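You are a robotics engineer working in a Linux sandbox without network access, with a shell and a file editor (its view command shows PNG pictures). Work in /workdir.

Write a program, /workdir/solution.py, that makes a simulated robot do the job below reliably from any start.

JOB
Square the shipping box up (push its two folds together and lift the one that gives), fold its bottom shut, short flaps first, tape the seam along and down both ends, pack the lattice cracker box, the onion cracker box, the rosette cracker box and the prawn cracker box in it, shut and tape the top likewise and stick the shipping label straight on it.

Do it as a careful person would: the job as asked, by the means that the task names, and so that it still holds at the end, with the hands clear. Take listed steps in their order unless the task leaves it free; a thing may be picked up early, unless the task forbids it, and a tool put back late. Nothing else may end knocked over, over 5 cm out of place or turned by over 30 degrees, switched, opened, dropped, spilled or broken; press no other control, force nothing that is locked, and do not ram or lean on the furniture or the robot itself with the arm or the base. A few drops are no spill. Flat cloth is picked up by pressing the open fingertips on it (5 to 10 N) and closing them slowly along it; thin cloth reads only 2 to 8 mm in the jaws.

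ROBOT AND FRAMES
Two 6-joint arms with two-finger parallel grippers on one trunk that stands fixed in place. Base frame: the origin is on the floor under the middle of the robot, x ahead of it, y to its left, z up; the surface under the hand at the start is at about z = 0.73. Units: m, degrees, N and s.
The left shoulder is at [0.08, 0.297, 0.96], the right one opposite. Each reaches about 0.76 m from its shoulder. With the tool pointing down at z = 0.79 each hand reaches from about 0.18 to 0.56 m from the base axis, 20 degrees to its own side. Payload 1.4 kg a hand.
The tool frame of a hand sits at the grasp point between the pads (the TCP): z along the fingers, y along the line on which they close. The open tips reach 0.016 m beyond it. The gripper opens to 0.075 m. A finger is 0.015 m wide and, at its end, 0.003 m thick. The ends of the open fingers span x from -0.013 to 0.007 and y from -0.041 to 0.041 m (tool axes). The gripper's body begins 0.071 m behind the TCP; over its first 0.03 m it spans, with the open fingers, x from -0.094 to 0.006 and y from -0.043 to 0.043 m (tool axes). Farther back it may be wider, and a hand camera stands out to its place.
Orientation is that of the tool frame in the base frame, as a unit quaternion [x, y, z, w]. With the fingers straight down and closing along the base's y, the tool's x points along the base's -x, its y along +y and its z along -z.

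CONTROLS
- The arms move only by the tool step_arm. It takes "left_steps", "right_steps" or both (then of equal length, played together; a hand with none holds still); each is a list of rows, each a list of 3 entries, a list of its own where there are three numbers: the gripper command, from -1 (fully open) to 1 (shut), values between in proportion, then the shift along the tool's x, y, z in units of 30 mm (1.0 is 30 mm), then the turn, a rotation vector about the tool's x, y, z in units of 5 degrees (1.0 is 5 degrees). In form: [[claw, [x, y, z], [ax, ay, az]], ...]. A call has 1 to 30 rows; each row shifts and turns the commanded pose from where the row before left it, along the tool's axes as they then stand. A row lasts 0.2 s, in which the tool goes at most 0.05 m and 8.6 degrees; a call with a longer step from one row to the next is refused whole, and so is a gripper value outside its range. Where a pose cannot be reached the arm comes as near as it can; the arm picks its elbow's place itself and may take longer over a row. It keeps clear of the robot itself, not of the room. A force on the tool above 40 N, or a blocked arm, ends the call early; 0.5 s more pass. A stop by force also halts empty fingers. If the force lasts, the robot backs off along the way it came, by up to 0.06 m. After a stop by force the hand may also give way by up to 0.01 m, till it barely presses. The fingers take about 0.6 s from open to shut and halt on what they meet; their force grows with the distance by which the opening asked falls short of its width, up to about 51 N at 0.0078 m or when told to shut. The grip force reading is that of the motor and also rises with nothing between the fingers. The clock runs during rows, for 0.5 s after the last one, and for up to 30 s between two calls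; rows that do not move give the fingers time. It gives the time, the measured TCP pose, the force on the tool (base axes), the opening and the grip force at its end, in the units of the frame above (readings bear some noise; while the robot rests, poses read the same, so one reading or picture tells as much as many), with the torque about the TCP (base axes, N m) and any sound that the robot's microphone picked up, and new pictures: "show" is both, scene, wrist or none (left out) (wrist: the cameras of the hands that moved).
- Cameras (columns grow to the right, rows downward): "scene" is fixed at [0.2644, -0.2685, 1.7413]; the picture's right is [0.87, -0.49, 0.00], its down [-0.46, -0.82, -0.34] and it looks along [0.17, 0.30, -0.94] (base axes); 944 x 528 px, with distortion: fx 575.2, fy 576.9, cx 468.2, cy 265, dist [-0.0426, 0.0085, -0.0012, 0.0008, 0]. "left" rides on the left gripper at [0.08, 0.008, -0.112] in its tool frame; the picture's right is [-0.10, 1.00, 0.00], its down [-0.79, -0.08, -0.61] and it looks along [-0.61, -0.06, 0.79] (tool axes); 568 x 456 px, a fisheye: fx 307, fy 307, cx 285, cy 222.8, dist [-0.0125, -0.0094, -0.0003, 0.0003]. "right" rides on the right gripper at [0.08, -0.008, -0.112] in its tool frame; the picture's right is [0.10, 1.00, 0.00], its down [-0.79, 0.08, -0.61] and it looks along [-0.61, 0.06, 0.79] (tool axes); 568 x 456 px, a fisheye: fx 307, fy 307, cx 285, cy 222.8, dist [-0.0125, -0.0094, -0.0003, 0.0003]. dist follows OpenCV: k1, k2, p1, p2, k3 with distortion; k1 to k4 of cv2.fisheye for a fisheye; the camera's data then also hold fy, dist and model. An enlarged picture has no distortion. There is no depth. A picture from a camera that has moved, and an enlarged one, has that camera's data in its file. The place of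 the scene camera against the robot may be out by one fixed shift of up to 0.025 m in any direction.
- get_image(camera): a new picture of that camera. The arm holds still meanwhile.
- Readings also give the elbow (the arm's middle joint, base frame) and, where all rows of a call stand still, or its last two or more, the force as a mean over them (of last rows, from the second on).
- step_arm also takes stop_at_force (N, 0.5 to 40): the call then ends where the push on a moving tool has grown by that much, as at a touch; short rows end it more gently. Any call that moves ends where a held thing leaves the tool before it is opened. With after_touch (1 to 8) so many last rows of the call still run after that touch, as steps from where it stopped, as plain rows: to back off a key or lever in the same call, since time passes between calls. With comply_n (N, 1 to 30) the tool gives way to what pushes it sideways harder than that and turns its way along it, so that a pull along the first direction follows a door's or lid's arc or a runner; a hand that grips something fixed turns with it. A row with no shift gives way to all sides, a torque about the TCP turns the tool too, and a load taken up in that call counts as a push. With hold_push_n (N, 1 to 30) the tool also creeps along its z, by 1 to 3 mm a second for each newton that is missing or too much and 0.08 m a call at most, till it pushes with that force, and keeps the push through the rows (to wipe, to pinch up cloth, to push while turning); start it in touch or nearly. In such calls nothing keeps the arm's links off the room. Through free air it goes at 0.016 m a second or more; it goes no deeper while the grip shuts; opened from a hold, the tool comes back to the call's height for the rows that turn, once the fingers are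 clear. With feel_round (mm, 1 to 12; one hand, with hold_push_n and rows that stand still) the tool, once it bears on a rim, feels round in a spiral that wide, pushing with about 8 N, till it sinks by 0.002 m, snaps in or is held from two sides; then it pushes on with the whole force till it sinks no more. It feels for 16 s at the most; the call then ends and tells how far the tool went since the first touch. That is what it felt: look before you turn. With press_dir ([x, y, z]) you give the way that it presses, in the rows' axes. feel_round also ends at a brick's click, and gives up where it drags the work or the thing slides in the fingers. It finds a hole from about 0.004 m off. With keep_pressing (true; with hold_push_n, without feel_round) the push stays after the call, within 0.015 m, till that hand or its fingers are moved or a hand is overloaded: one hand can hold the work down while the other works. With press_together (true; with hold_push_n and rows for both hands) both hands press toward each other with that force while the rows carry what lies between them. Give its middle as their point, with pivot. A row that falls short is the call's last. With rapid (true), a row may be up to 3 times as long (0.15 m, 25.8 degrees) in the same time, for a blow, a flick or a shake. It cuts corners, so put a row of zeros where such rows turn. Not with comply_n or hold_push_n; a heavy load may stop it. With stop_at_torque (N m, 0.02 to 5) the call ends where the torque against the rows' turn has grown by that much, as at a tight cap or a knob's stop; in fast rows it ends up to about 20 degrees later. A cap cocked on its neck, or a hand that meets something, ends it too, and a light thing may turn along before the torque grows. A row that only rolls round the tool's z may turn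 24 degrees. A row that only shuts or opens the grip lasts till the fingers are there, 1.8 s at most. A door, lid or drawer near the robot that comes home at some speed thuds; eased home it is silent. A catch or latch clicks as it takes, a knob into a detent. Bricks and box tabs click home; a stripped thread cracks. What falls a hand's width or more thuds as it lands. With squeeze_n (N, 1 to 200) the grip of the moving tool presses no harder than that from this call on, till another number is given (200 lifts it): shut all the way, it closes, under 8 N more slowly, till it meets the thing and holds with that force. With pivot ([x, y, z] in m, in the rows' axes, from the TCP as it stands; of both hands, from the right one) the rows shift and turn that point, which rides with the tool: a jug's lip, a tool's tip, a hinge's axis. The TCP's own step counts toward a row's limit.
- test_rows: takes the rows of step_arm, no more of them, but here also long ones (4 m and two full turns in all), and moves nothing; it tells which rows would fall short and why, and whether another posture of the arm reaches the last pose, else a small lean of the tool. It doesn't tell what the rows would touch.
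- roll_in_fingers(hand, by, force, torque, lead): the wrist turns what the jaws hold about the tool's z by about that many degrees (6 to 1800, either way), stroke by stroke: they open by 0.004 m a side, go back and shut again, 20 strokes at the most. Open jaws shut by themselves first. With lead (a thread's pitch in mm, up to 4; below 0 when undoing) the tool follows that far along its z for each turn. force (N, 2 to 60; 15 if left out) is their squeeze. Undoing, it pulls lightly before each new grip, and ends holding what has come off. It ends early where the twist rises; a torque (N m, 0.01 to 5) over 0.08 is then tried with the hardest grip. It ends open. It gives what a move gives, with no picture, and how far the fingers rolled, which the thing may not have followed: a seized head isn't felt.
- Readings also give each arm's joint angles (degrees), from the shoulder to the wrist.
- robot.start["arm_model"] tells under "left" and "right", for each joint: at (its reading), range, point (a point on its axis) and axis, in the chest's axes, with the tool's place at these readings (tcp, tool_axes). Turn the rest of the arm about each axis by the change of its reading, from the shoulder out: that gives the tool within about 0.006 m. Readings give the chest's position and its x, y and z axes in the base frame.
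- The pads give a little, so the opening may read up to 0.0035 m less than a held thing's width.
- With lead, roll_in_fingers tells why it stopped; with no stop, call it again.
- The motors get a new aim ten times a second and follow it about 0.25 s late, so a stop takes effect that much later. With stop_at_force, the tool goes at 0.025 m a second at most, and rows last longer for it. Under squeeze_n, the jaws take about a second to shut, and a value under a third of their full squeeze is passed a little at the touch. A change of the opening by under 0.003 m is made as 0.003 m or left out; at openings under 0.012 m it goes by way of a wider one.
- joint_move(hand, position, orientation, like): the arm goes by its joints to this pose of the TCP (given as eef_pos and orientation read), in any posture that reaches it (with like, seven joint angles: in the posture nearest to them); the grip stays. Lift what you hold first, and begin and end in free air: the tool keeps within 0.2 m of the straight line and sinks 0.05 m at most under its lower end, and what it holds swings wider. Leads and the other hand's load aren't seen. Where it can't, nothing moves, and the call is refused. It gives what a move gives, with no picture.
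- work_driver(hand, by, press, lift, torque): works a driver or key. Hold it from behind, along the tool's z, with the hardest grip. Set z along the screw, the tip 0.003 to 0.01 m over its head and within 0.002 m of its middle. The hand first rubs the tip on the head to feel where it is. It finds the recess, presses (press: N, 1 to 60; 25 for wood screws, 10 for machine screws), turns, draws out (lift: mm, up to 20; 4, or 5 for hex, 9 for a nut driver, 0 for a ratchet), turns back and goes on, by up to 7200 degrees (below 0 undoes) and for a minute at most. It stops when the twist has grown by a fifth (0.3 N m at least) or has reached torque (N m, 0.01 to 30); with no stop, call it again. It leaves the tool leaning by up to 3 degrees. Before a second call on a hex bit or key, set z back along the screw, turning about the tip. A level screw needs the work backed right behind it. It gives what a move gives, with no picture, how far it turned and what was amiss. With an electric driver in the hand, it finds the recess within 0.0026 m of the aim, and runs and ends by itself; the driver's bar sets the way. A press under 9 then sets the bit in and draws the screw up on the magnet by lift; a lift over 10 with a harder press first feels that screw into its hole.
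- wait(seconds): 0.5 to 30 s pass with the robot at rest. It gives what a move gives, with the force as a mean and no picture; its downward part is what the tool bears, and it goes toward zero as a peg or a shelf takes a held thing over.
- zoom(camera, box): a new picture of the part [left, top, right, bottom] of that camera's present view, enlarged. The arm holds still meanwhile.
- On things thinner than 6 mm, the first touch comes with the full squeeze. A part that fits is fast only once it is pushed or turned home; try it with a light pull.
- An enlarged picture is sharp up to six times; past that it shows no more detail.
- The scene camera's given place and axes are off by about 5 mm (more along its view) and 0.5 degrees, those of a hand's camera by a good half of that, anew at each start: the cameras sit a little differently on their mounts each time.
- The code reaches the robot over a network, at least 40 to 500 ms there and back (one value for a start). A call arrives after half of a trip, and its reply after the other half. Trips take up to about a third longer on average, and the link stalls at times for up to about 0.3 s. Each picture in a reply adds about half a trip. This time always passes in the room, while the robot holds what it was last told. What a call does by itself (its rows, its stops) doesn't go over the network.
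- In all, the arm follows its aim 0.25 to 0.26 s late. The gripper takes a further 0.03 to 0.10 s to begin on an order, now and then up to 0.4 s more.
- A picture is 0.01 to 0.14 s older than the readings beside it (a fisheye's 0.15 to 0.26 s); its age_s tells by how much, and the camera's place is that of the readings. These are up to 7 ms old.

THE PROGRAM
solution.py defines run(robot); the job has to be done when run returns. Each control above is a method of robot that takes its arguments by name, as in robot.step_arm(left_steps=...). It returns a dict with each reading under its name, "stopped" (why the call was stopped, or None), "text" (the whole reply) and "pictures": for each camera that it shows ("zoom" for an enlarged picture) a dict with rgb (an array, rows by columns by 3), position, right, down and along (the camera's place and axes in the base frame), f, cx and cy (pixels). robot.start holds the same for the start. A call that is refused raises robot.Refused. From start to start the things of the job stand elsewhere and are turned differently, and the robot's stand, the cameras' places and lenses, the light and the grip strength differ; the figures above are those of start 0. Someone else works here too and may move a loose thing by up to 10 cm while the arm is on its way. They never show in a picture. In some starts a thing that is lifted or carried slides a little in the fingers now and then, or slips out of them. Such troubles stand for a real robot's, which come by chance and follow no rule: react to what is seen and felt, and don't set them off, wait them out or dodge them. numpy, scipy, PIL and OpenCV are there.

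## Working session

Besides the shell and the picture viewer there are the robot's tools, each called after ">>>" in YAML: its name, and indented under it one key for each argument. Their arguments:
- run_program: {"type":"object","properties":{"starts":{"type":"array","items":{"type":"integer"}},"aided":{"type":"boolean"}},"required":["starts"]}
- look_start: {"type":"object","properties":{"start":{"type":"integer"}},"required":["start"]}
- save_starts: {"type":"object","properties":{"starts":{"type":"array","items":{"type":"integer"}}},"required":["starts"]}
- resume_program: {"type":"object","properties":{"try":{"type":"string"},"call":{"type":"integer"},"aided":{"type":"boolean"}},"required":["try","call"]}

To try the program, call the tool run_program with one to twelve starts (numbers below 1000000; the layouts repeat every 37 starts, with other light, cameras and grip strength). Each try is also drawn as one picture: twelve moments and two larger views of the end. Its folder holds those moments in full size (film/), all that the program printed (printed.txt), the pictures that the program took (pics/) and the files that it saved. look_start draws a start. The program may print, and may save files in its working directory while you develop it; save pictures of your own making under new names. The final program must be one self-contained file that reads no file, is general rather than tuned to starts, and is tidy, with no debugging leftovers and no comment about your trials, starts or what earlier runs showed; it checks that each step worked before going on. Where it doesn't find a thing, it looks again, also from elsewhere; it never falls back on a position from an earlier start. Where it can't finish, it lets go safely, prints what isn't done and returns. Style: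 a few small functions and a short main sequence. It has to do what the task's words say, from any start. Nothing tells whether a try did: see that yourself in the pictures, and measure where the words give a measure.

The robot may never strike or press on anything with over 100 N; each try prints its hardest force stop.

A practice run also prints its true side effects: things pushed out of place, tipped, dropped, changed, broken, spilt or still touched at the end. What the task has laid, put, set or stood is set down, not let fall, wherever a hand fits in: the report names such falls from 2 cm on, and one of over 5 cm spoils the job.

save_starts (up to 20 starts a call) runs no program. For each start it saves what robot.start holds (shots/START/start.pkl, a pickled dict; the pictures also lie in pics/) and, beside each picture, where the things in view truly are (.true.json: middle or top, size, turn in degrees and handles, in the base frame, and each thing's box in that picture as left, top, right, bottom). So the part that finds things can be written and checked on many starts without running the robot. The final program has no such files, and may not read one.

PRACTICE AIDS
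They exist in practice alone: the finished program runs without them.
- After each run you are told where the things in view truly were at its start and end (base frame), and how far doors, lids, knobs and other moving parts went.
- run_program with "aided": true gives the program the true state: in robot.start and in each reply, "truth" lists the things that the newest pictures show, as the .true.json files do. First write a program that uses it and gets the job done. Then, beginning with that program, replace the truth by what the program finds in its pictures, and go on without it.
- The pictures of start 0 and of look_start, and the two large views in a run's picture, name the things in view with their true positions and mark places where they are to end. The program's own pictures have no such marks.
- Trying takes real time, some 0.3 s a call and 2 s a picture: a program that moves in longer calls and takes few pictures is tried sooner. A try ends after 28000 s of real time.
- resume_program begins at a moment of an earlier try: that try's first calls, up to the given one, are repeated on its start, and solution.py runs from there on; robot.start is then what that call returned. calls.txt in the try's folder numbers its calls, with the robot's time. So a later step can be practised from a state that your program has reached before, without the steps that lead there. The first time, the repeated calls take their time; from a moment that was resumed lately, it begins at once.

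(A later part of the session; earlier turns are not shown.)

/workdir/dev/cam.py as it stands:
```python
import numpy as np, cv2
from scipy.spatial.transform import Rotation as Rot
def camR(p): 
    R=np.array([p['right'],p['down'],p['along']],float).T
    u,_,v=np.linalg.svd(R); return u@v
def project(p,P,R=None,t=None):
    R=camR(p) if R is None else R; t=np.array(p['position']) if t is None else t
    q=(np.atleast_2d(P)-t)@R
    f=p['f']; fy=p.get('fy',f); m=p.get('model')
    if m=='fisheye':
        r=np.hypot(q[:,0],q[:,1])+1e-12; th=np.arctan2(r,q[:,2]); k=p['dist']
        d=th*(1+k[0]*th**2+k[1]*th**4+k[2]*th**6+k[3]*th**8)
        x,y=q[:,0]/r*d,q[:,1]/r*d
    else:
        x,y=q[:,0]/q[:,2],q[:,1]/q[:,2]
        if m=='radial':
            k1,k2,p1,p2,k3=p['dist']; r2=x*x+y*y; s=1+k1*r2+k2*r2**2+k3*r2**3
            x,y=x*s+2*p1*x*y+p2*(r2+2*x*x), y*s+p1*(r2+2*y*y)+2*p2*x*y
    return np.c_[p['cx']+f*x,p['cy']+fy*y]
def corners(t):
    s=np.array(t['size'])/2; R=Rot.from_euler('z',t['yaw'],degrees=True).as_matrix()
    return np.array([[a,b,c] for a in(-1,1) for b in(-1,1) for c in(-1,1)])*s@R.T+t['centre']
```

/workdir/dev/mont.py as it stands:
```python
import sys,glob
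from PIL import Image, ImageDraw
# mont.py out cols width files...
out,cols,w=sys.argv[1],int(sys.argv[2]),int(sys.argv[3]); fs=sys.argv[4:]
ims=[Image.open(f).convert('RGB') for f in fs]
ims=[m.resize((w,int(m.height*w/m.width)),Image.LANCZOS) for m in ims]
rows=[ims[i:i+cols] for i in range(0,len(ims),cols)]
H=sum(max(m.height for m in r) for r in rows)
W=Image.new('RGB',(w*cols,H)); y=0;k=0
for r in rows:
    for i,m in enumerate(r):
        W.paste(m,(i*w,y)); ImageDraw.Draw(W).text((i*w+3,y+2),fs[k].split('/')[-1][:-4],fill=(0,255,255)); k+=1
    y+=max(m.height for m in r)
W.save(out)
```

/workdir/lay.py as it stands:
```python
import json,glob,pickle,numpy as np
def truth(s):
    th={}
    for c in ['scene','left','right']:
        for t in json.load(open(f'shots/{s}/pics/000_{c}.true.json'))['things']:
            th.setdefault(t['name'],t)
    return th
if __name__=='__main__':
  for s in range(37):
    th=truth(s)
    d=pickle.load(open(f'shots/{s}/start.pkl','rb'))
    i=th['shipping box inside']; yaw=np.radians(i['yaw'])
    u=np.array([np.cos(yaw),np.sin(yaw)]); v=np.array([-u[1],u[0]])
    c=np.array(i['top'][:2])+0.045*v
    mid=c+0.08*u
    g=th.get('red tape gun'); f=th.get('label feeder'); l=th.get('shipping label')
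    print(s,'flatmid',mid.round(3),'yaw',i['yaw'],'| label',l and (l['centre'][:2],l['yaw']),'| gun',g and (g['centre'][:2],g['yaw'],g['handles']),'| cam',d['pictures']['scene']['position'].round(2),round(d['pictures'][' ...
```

View /workdir/start0/pics/000_scene.png

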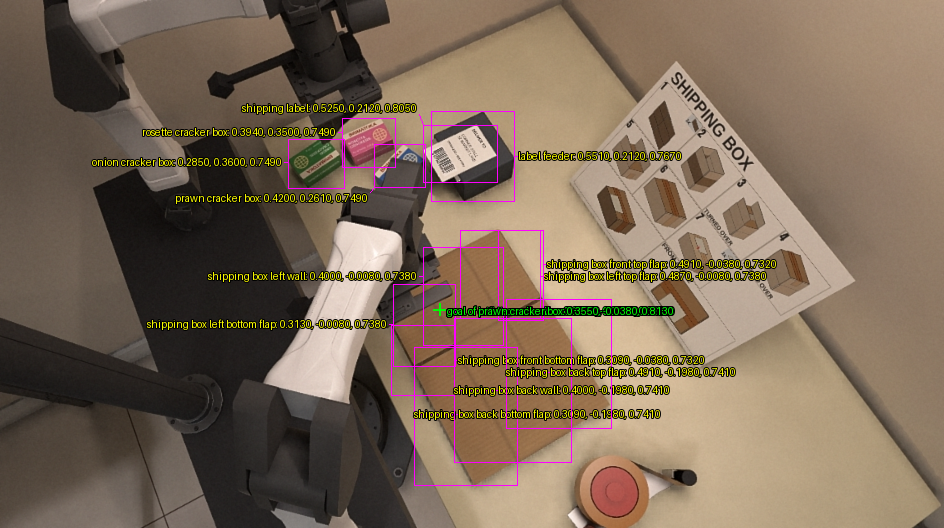

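```bash
cd /workdir; python3 lay.py | cut -c1-260; cat dev/e7.py; ls runs/012_start25 runs/012_start25/pics runs/011_start25/pics; cat runs/012_start25/log.txt; cat runs/011_start25/log.txt
```

```text
0 flatmid [ 0.4   -0.118] yaw -90.0 | label ([0.525, 0.212], -90.0) | gun None | cam [ 0.26 -0.27  1.74] 575 L [0.31 0.25 1.03] R [ 0.27 -0.02  0.95]
1 flatmid [ 0.355 -0.168] yaw -70.0 | label ([0.514, 0.154], -88.0) | gun None | cam [0.24 0.02 1.81] 515 L [0.31 0.24 1.01] R [ 0.27 -0.01  0.95]
2 flatmid [ 0.5   -0.168] yaw -90.0 | label ([0.625, 0.162], -90.0) | gun None | cam [0.34 0.14 1.8 ] 440 L [0.28 0.18 0.99] R [ 0.27 -0.04  0.98]
3 flatmid [ 0.524 -0.126] yaw -70.0 | label ([0.644, 0.243], -107.0) | gun None | cam [ 0.19 -0.19  1.72] 577 L [0.35 0.31 0.97] R [ 0.27 -0.01  0.95]
4 flatmid [ 0.436 -0.136] yaw -75.0 | label ([0.648, 0.145], -66.0) | gun None | cam [ 0.23 -0.21  2.09] 675 L [0.38 0.33 0.95] R [ 0.27 -0.05  1.  ]
5 flatmid [ 0.494 -0.161] yaw -72.0 | label ([0.675, 0.216], -64.0) | gun None | cam [0.4  0.26 1.77] 423 L [0.34 0.2  0.95] R [ 0.26 -0.08  1.  ]
6 flatmid [ 0.256 -0.278] yaw -164.0 | label ([0.562, -0.119], -130.0) | gun None | cam [-0.2  -0.2   2.09] 675 L [0.27 0.03 0.95] R [ 0.34 -0.3   0.98]
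7 flatmid [ 0.416 -0.108] yaw -126.0 | label ([0.552, 0.203], -100.0) | gun None | cam [ 0.23 -0.22  1.74] 586 L [0.28 0.28 1.02] R [ 0.27 -0.05  0.95]
8 flatmid [ 0.526 -0.182] yaw -61.0 | label ([0.617, 0.159], -91.0) | gun None | cam [ 0.28 -0.2   1.74] 610 L [0.35 0.18 0.95] R [ 0.32 -0.1   0.95]
9 flatmid [ 0.435 -0.246] yaw -108.0 | label ([0.718, -0.053], -123.0) | gun ([0.248, -0.459], -22.0, [[0.155, -0.44, 0.759]]) | cam [0.26 0.2  2.15] 675 L [0.31 0.12 0.99] R [ 0.29 -0.16  0.97]
10 flatmid [ 0.35  -0.212] yaw -78.0 | label ([0.561, 0.074], -67.0) | gun None | cam [ 0.19 -0.36  1.74] 533 L [0.29 0.17 1.02] R [ 0.27 -0.06  0.97]
11 flatmid [ 0.448 -0.236] yaw -75.0 | label ([0.606, 0.197], -80.0) | gun None | cam [ 0.14 -0.36  2.08] 675 L [0.3  0.16 1.02] R [ 0.31 -0.12  0.98]
12 flatmid [ 0.51  -0.097] yaw 3.0 | label ([0.644, 0.121], -88.0) | gun None | cam [ 0.25 -0.17  1.79] 642 L [0.35 0.19 0.95] R [ 0.26 -0.08  1.  ]
13 flatmid [ 0.5   -0.168] yaw -90.0 | label ([0.625, 0.162], -90.0) | gun None | cam [ 0.12 -0.35  2.08] 675 L [0.31 0.24 0.95] R [ 0.32 -0.08  0.95]
14 flatmid [ 0.484 -0.106] yaw -87.0 | label ([0.66, 0.126], -100.0) | gun None | cam [ 0.35 -0.26  1.78] 526 L [0.38 0.32 0.95] R [ 0.27 -0.04  0.97]
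15 flatmid [ 0.477 -0.082] yaw -88.0 | label ([0.641, 0.232], -110.0) | gun None | cam [0.31 0.   1.83] 531 L [0.3  0.26 0.97] R [ 0.27 -0.01  0.95]
16 flatmid [ 0.405 -0.155] yaw -100.0 | label ([0.568, 0.188], -93.0) | gun None | cam [ 0.08 -0.27  2.1 ] 675 L [0.32 0.23 0.97] R [ 0.27 -0.04  0.99]
17 flatmid [ 0.5   -0.168] yaw -90.0 | label ([0.625, 0.162], -90.0) | gun None | cam [0.05 0.2  2.07] 674 L [0.33 0.22 1.  ] R [ 0.32 -0.1   0.98]
18 flatmid [ 0.352 -0.212] yaw -105.0 | label ([0.709, -0.069], -98.0) | gun ([0.194, -0.438], -34.0, [[0.107, -0.401, 0.759]]) | cam [0.24 0.12 1.79] 507 L [0.26 0.46 0.98] R [ 0.37 -0.19  0.95]
19 flatmid [ 0.401 -0.202] yaw -81.0 | label ([0.494, 0.203], -71.0) | gun None | cam [ 0.24 -0.31  1.73] 501 L [0.29 0.17 1.01] R [ 0.27 -0.05  0.95]
20 flatmid [ 0.45  -0.168] yaw -90.0 | label ([0.575, 0.162], -90.0) | gun None | cam [ 0.12 -0.3   2.08] 675 L [0.32 0.23 0.98] R [ 0.27 -0.02  0.95]
21 flatmid [ 0.349 -0.309] yaw -133.0 | label ([0.681, -0.095], -144.0) | gun None | cam [0.07 0.07 2.22] 675 L [0.29 0.42 0.94] R [ 0.33 -0.22  1.  ]
22 flatmid [ 0.395 -0.202] yaw -110.0 | label ([0.696, -0.087], -138.0) | gun ([0.201, -0.379], -45.0, [[0.124, -0.325, 0.759]]) | cam [0.07 0.2  2.09] 675 L [0.35 0.18 0.95] R [ 0.35 -0.18  0.95]
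23 flatmid [ 0.305 -0.26 ] yaw -135.0 | label ([0.627, -0.115], -135.0) | gun None | cam [0.18 0.24 2.16] 675 L [0.28 0.43 0.94] R [ 0.35 -0.17  0.95]
24 flatmid [ 0.435 -0.15 ] yaw -87.0 | label ([0.568, 0.172], -90.0) | gun None | cam [ 0.29 -0.8   1.43] 598 L [0.31 0.25 0.98] R [ 0.27 -0.04  0.95]
25 flatmid [ 0.479 -0.158] yaw -96.0 | label ([0.665, 0.283], -54.0) | gun None | cam [0.33 0.06 1.8 ] 604 L [0.37 0.25 0.95] R [ 0.27 -0.04  0.95]
26 flatmid [ 0.513 -0.153] yaw -98.0 | label ([0.575, 0.162], -90.0) | gun None | cam [ 0.28 -0.11  1.79] 643 L [0.36 0.25 0.95] R [ 0.32 -0.1   0.95]
27 flatmid [ 0.414 -0.155] yaw -100.0 | label ([0.594, 0.14], -79.0) | gun None | cam [ 0.09 -0.35  2.08] 675 L [0.28 0.27 1.01] R [ 0.27 -0.05  0.95]
28 flatmid [ 0.396 -0.271] yaw -157.0 | label ([0.719, -0.138], -101.0) | gun ([0.155, -0.478], -41.0, [[0.074, -0.429, 0.759]]) | cam [0.59 0.18 1.82] 458 L [0.29 0.43 0.96] R [ 0.35 -0.27  0.95]
29 flatmid [ 0.511 -0.199] yaw -88.0 | label ([0.729, 0.07], -122.0) | gun None | cam [ 0.38 -0.21  1.78] 617 L [0.3  0.14 0.99] R [ 0.33 -0.08  0.95]
30 flatmid [ 0.497 -0.101] yaw -73.0 | label ([0.671, 0.152], -70.0) | gun None | cam [ 0.28 -0.19  1.74] 628 L [0.32 0.24 0.95] R [ 0.27 -0.02  0.95]
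31 flatmid [ 0.266 -0.252] yaw -131.0 | label ([0.554, -0.097], -130.0) | gun None | cam [-0.19 -0.48  1.5 ] 510 L [0.31 0.14 0.99] R [ 0.37 -0.22  0.95]
32 flatmid [ 0.45  -0.118] yaw -90.0 | label ([0.575, 0.212], -90.0) | gun None | cam [ 0.29 -0.19  1.77] 611 L [0.34 0.26 1.  ] R [ 0.27 -0.05  0.95]
33 flatmid [ 0.467 -0.158] yaw -106.0 | label ([0.602, 0.307], -87.0) | gun None | cam [ 0.34 -0.11  1.76] 520 L [0.37 0.31 0.95] R [ 0.27 -0.03  0.99]
34 flatmid [ 0.405 -0.275] yaw -151.0 | label ([0.732, -0.115], -138.0) | gun ([0.156, -0.497], -14.0, [[0.061, -0.491, 0.759]]) | cam [0.3  0.23 2.12] 668 L [0.31 0.1  0.95] R [ 0.33 -0.21  0.99]
35 flatmid [ 0.508 -0.17 ] yaw -124.0 | label ([0.619, 0.1], -85.0) | gun None | cam [ 0.32 -0.23  1.75] 590 L [0.3  0.14 1.01] R [ 0.32 -0.1   0.95]
36 flatmid [ 0.282 -0.223] yaw -148.0 | label ([0.68, -0.017], -132.0) | gun None | cam [0.28 0.18 1.81] 488 L [0.27 0.45 0.95] R [ 0.38 -0.22  0.95]
def run(robot):
    b=Bot(robot,'009_start25'); yaw=-96; F=pose([0.476,-0.145,0.73],rot([0,0,1],yaw))
    P=lambda *p: F[:3,:3]@p+F[:3,3]; V=lambda *p: F[:3,:3]@p
    L=b.T('left'); R0=b.T('right'); RR=R0[:3,:3]
    o=(0.006,0,0.016); p0=R0[:3,3]+RR@o; t0=np.radians(11.2)
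    for a,f in[(15,12),(25,8),(40,5),(60,4),(75,4),(90,3),(100,3)]:
        t=np.radians(a)
        b.go(left=push('left',L,V(f,0,-3)),right=push('right',tip(p0+V(0.162*(np.cos(t)-np.cos(t0)),0,0.162*(np.sin(t)-np.sin(t0))),RR,o),V(-f,0,0)),v=0.015); b.rep(a); print(boxstate(b.r))
    robot.get_image(camera='scene')
    for k in range(3):
        b.go(right=sh(b.cmd['right'],V(0.04,0,-0.01)),v=0.01); b.rep('rel'); print(boxstate(b.r))
    print(boxstate(robot.get_image(camera='scene')))
    print(boxstate(robot.wait(seconds=10)))
runs/011_start25/pics:
017_scene.json
017_scene.png
026_scene.json
026_scene.png
031_scene.json
031_scene.png

runs/012_start25:
calls.txt
cmds.pkl
film
film.png
log.txt
pics
printed.txt
solution.py

runs/012_start25/pics:
034_scene.json
034_scene.png
035_scene.json
035_scene.png
037_scene.json
037_scene.png
041_scene.json
041_scene.png
043_left.json
043_left.png
043_scene.json
043_scene.png
052_scene.json
052_scene.png
053_scene.json
053_scene.png
rel t=49.1 | l [0.503 0.037 0.756] e=[ 8 13  8] F=[0 2 1] w=75 | r [ 0.452 -0.322  0.842] e=[-2  2  2] F=[0 0 0] w=75
     box [0.483, -0.075, 0.732] yaw -96.0 tilt 0 wall 38.6 bot(l,r,f,b) [0.0, -0.0, None, 0.0] top [0.9, -0.0, 0.1, None]
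rel t=51.0 | l [0.496 0.052 0.758] e=[ -2  -1 -10] F=[ 2  0 -1] w=75 | r [ 0.449 -0.369  0.843] e=[0 5 3] F=[-3  2  0] w=75
     box [0.481, -0.078, 0.732] yaw -96.0 tilt 0 wall 30.0 bot(l,r,f,b) [0.0, -0.0, 0.1, None] top [0.9, -0.0, 0.1, 0.0]
box [0.481, -0.078, 0.732] yaw -96.0 tilt 0 wall 30.0 bot(l,r,f,b) [0.0, -0.0, 0.1, None] top [0.9, -0.0, 0.1, 0.0]
(array([ 49.4176,  44.2221, 124.959 , -43.3151, 101.7686,   8.3882]), np.float64(44.68494886085658))
pin t=72.5 | l [ 0.397 -0.057  0.756] e=[  6 -13  24] F=[-2  1  5] w=0 | r [ 0.446 -0.37   0.884] e=[-2  3 -6] F=[ 1  0 -1] w=0
     box [0.526, -0.107, 0.732] yaw -106.0 tilt 0 wall 25.5 bot(l,r,f,b) [-0.6, -0.0, -0.4, 0.0] top [None, -0.0, None, 0.0]
50 t=78.3 | l [ 0.397 -0.057  0.756] e=[  6 -13  24] F=[-2  2  6] w=0 | r [ 0.451 -0.319  0.856] e=[-2 -3 -4] F=[ 3 -1 -1] w=0
     box [0.526, -0.107, 0.732] yaw -106.0 tilt 0 wall 25.5 bot(l,r,f,b) [-0.6, -0.0, -0.4, 0.0] top [None, -0.0, None, 0.0]
70 t=80.2 | l [ 0.397 -0.057  0.756] e=[  6 -13  23] F=[-3  1  5] w=0 | r [ 0.458 -0.254  0.856] e=[-2 -4 -5] F=[ 2 -1 -1] w=0
     box [0.526, -0.107, 0.732] yaw -106.0 tilt 0 wall 25.5 bot(l,r,f,b) [-0.6, -0.0, -0.4, 0.0] top [None, -0.0, None, 0.0]
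90 t=81.8 | l [ 0.397 -0.057  0.756] e=[  6 -13  23] F=[-3  2  5] w=0 | r [ 0.462 -0.202  0.857] e=[-3 -3 -3] F=[ 2 -1  0] w=0
     box [0.526, -0.107, 0.732] yaw -106.0 tilt 0 wall 25.5 bot(l,r,f,b) [-0.6, -0.0, -0.4, 0.0] top [None, -0.0, None, 0.0]
105 t=83.3 | l [ 0.397 -0.057  0.756] e=[  6 -13  23] F=[-2  1  6] w=0 | r [ 0.465 -0.17   0.857] e=[-4 -2 -3] F=[0 0 0] w=0
     box [0.526, -0.107, 0.732] yaw -106.0 tilt 0 wall 25.5 bot(l,r,f,b) [-0.6, -0.0, -0.4, 0.0] top [None, -0.0, None, 0.0]
120 t=84.7 | l [ 0.397 -0.057  0.756] e=[  6 -13  24] F=[-3  0  5] w=0 | r [ 0.47  -0.131  0.858] e=[-2 -1 -2] F=[ 1  0 -1] w=0
     box [0.526, -0.107, 0.732] yaw -106.0 tilt 0 wall 25.5 bot(l,r,f,b) [-0.6, -0.0, -0.4, 0.0] top [0.9, None, None, 0.0]
rel t=88.4 | l [ 0.397 -0.057  0.756] e=[  6 -13  24] F=[-2  2  6] w=0 | r [ 0.452 -0.304  0.874] e=[-2  4  4] F=[-4  2  0] w=0
     box [0.526, -0.107, 0.732] yaw -106.0 tilt 0 wall 25.5 bot(l,r,f,b) [-0.6, -0.0, -0.4, 0.0] top [None, -0.0, None, 0.0]
box [0.526, -0.107, 0.732] yaw -107.0 tilt 0 wall 25.5 bot(l,r,f,b) [-0.5, -0.0, -0.5, 0.0] top [None, -0.0, None, 0.0]
15 t=30.9 n=2
   l p=[0.505 0.039 0.755] e=[ 20.3  64.4 -12.2] a=[10.1 -0.4  6.8] F=[0.0, 12.7, 4.1] w=0.075 q=[ 24  58  72  35  55 -70]
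   r p=[ 0.454 -0.335  0.781] e=[  6.1 -50.5 -21.8] a=[-10.2  -1.7  -1.9] F=[-0.2, -12.8, 0.4] w=0.075 q=[-20  49  90  50  66  74]
bbf=0.0 box [0.484, -0.065, 0.732] yaw -96.0 tilt 0 btf=0.0 bw=166.9 fbf=0.0 ftf=0.0 lbf=0.0 ltf=0.5 lw=13.1
25 t=32.1 n=3
   l p=[0.506 0.041 0.756] e=[15.7 45.1 -2.6] a=[ 6.7 -0.6  4.7] F=[1.4, 11.0, 4.9] w=0.075 q=[ 23  58  72  36  55 -70]
   r p=[ 0.455 -0.327  0.807] e=[  3.6 -37.  -16.5] a=[-7.2 -0.8 -1.6] F=[-0.7, -9.2, 0.2] w=0.075 q=[-19  45  90  53  66  75]
bbf=0.0 box [0.484, -0.065, 0.732] yaw -96.0 tilt 0 btf=0.0 bw=156.8 fbf=0.0 ftf=0.0 lbf=0.0 ltf=0.5 lw=23.2
40 t=33.6 n=4
   l p=[0.506 0.043 0.756] e=[13.1 30.8  4.4] a=[ 4.2 -0.7  3.4] F=[1.3, 7.9, 5.1] w=0.0749 q=[ 23  58  72  36  55 -69]
   r p=[ 0.458 -0.305  0.845] e=[  2.3 -25.7 -10.9] a=[-4.8 -0.3 -1.6] F=[0.4, -7.3, 0.8] w=0.075 q=[-16  40  90  57  66  79]
bbf=0.0 box [0.484, -0.065, 0.732] yaw -96.0 tilt 0 btf=0.0 bw=140.8 fbf=0.0 ftf=0.1 lbf=0.0 ltf=0.5 lw=39.2
60 t=35.2 n=5
   l p=[0.506 0.047 0.757] e=[12.2 29.2  7. ] a=[ 3.6 -0.7  2.8] F=[-3.2, 8.6, 6.2] w=0.0749 q=[ 23  58  72  37  56 -70]
   r p=[ 0.464 -0.255  0.885] e=[  2.5 -14.8  -5.5] a=[-1.9 -0.3 -1.3] F=[-1.1, -3.1, -0.3] w=0.075 q=[-10  35  89  60  63  85]
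bbf=0.0 box [0.484, -0.066, 0.732] yaw -96.0 tilt 0 btf=0.0 bw=116.7 fbf=0.0 ftf=0.1 lbf=0.0 ltf=0.5 lw=63.4
75 t=36.7 n=6
   l p=[0.506 0.047 0.757] e=[12.1 28.9  7.2] a=[ 3.1 -0.6  2.6] F=[0.0, 9.7, 2.3] w=0.075 q=[ 23  58  72  37  55 -70]
   r p=[ 0.466 -0.232  0.896] e=[  0.9 -30.8 -11.1] a=[-4.2  0.1 -1.5] F=[-0.8, -9.5, 0.2] w=0.075 q=[-6 33 89 60 66 90]
bbf=0.0 box [0.484, -0.068, 0.732] yaw -96.0 tilt 0 btf=0.0 bw=107.4 fbf=0.0 ftf=0.1 lbf=0.0 ltf=0.9 lw=72.6
90 t=38.2 n=7
   l p=[0.507 0.058 0.758] e=[12.4 34.7  9.6] a=[0.7 0.1 2. ] F=[-0.1, 14.5, 6.3] w=0.075 q=[ 21  58  72  38  53 -72]
   r p=[ 0.473 -0.212  0.902] e=[  2.8 -48.5  -9.3] a=[-7.6 -0.2 -1.7] F=[-1.1, -13.9, 5.8] w=0.075 q=[-2 32 87 60 70 95]
bbf=0.0 box [0.485, -0.068, 0.732] yaw -96.0 tilt 0 btf=0.0 bw=100.4 fbf=0.1 ftf=0.1 lbf=0.0 ltf=0.9 lw=79.7
100 t=39.4 n=8
   l p=[0.506 0.07  0.757] e=[11.3 47.3  9.1] a=[1.  1.2 2.2] F=[1.3, 20.4, 8.7] w=0.075 q=[ 19  58  72  40  53 -73]
   r p=[ 0.474 -0.193  0.905] e=[  1.1 -57.8  -4.5] a=[-9.2 -0.1 -2.2] F=[-1.0, -17.4, 7.9] w=0.075 q=[ 2 31 87 60 71 99]
bbf=0.0 box [0.485, -0.068, 0.732] yaw -96.0 tilt 0 btf=0.0 bw=93.8 fbf=0.1 ftf=0.1 lbf=0.0 ltf=0.9 lw=86.2
rel t=41.8 n=10
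   l p=[0.507 0.062 0.758] e=[12.3 38.3  9.7] a=[0.6 0.3 1.8] F=[1.4, 13.1, 2.3] w=0.075 q=[ 20  58  72  39  53 -73]
   r p=[ 0.468 -0.207  0.902] e=[ -1.2 -31.8   3. ] a=[-6.7 -0.1 -1.8] F=[0.0, -12.0, 6.6] w=0.075 q=[-1 31 89 59 69 96]
bbf=0.0 box [0.485, -0.068, 0.732] yaw -96.0 tilt 0 btf=0.0 bw=98.3 lbf=0.0 ltf=0.9 lw=81.7 rbf=-0.0 rtf=-0.0 rw=81.7
rel t=43.6 n=11
   l p=[0.505 0.048 0.756] e=[10.8 24.4  8.1] a=[ 1.1 -0.3  2.2] F=[1.5, 7.0, 2.7] w=0.0749 q=[ 22  58  72  37  54 -70]
   r p=[ 0.466 -0.231  0.896] e=[  1.3 -16.    7. ] a=[-3.6 -0.6 -1.4] F=[-0.2, -6.4, 5.5] w=0.075 q=[-6 32 90 59 66 90]
bbf=0.0 box [0.484, -0.068, 0.732] yaw -96.0 tilt 0 bw=106.5 ftf=0.1 lbf=0.0 ltf=0.9 lw=73.5 rbf=-0.0 rtf=-0.0 rw=73.5
rel t=45.5 n=12
   l p=[0.503 0.043 0.755] e=[ 8.5 19.9  7.2] a=[ 1.8 -0.4  2. ] F=[0.2, 4.7, 2.4] w=0.075 q=[ 23  58  72  36  55 -70]
   r p=[ 0.463 -0.258  0.887] e=[ 1.7 -3.7  7.3] a=[-0.5 -0.7 -1.2] F=[-2.8, -1.1, 2.6] w=0.075 q=[-11  34  90  59  63  84]
bbf=0.0 box [0.484, -0.072, 0.732] yaw -96.0 tilt 0 bw=115.0 ftf=0.1 lbf=0.0 ltf=0.9 lw=65.1 rbf=-0.0 rtf=-0.0 rw=65.1
bbf=0.0 box [0.484, -0.072, 0.732] yaw -96.0 tilt 0 bw=115.0 ftf=0.1 lbf=0.0 ltf=0.9 lw=65.1 rbf=-0.0 rtf=-0.0 rw=65.1
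bbf=0.0 box [0.484, -0.072, 0.732] yaw -96.0 tilt 0 bw=115.0 ftf=0.1 lbf=0.0 ltf=0.9 lw=65.1 rbf=-0.0 rtf=-0.0 rw=65.1
```

```bash
cd /workdir; ls runs/00[3-7]*/pics pics; cat dev/gunshape.py | head -40
```

```text
pics:
a.png
b.png
m1.png
m2.png
m3.png

runs/003_start1/pics:
000_left.json
000_left.png
000_right.json
000_right.png
000_scene.json
000_scene.png
001_zoom.json
001_zoom.png
002_zoom.json
002_zoom.png
003_zoom.json
003_zoom.png
004_zoom.json
004_zoom.png
005_zoom.json
005_zoom.png
006_zoom.json
006_zoom.png
007_zoom.json
007_zoom.png
008_zoom.json
008_zoom.png

runs/004_start0/pics:
000_left.json
000_left.png
000_right.json
000_right.png
000_scene.json
000_scene.png
012_right.json
012_right.png
012_scene.json
012_scene.png
014_left.json
014_left.png
014_right.json
014_right.png
014_scene.json
014_scene.png
015_right.json
015_right.png
015_scene.json
015_scene.png
016_left.json
016_left.png
017_right.json
017_right.png
017_scene.json
017_scene.png
018_left.json
018_left.png

runs/005_start0/pics:
000_left.json
000_left.png
000_right.json
000_right.png
000_scene.json
000_scene.png
001_scene.json
001_scene.png
005_zoom.json
005_zoom.png
007_zoom.json
007_zoom.png
010_zoom.json
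010_zoom.png
013_zoom.json
013_zoom.png
015_right.json
015_right.png
017_right.json
017_right.png
018_zoom.json
018_zoom.png
019_right.json
019_right.png
020_right.json
020_right.png
021_zoom.json
021_zoom.png
022_right.json
022_right.png
024_right.json
024_right.png
025_zoom.json
025_zoom.png
026_right.json
026_right.png
027_right.json
027_right.png
028_zoom.json
028_zoom.png
029_right.json
029_right.png
030_right.json
030_right.png
031_zoom.json
031_zoom.png

runs/006_start0/pics:
000_left.json
000_left.png
000_right.json
000_right.png
000_scene.json
000_scene.png
001_scene.json
001_scene.png
005_right.json
005_right.png
006_zoom.json
006_zoom.png
008_right.json
008_right.png
009_zoom.json
009_zoom.png
012_right.json
012_right.png
013_zoom.json
013_zoom.png
015_right.json
015_right.png
016_zoom.json
016_zoom.png
019_right.json
019_right.png
020_zoom.json
020_zoom.png
024_left.json
024_left.png
024_right.json
024_right.png
024_scene.json
024_scene.png
025_left.json
025_left.png
025_right.json
025_right.png
025_scene.json
025_scene.png
026_scene.json
026_scene.png
027_scene.json
027_scene.png
028_scene.json
028_scene.png
029_scene.json
029_scene.png
030_scene.json
030_scene.png
031_scene.json
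031_scene.png
032_scene.json
032_scene.png
035_scene.json
035_scene.png

runs/007_start0/pics:
000_left.json
000_left.png
000_right.json
000_right.png
000_scene.json
000_scene.png
001_scene.json
001_scene.png
005_scene.json
005_scene.png
006_scene.json
006_scene.png
007_scene.json
007_scene.png
008_scene.json
008_scene.png
009_scene.json
009_scene.png
010_scene.json
010_scene.png
011_scene.json
011_scene.png
012_scene.json
012_scene.png
013_scene.json
013_scene.png
014_scene.json
014_scene.png
017_scene.json
017_scene.png
import sys; sys.path.insert(0,'dev')
from cam import *
import json
from PIL import Image
p=json.load(open('runs/003_start1/pics/006_zoom.json'))
R=camR(p); t=np.array(p['position'])
def bp(u,v,z):
    d=R@[(u-p['cx'])/p['f'],(v-p['cy'])/p['f'],1]; return t+d*(z-t[2])/d[2]
pts={'roller':(502,69,0.786),'roller_r':(519,69,0.786),'blade_tip':(470,93,0.784),'blade_in':(485,101,0.784),'roll':(451,231,0.784),'roll_r':(528,231,0.784),'hub_r':(504,231,0.785),'h0a':(474,311,0.775),'h0b':(514,306,0.775),'h1a':(513,493,0.775),'h1b':(553,488,0.775),'plate':(425,343,0.733),'plate2':(468,335,0.733),'plate3':(478,112,0.733),'plate4':(445,110,0.733)}
P={k:bp(*v) for k,v in pts.items()}
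h0=(P['h0a']+P['h0b'])/2; h1=(P['h1a']+P['h1b'])/2; g=(h0-h1)/np.linalg.norm(h0-h1); n=np.array([-g[1],g[0],0]); o=(h0+h1)/2
print('yaw',np.degrees(np.arctan2(g[1],g[0])),o)
for k,v in P.items(): print(k,np.round([(v-o)@g,(v-o)@n],4))
```

```bash
cd /workdir; python3 dev/mont.py pics/a.png 2 800 runs/003_start1/pics/006_zoom.png runs/003_start1/pics/002_zoom.png runs/005_start0/pics/021_zoom.png runs/005_start0/pics/025_zoom.png runs/005_start0/pics/028_zoom.png runs/005_start0/pics/031_zoom.png; python3 dev/mont.py pics/b.png 2 800 runs/006_start0/pics/0{06,09,13,16,20}_zoom.png runs/003_start1/pics/003_zoom.png
```

```text
(no output)
```

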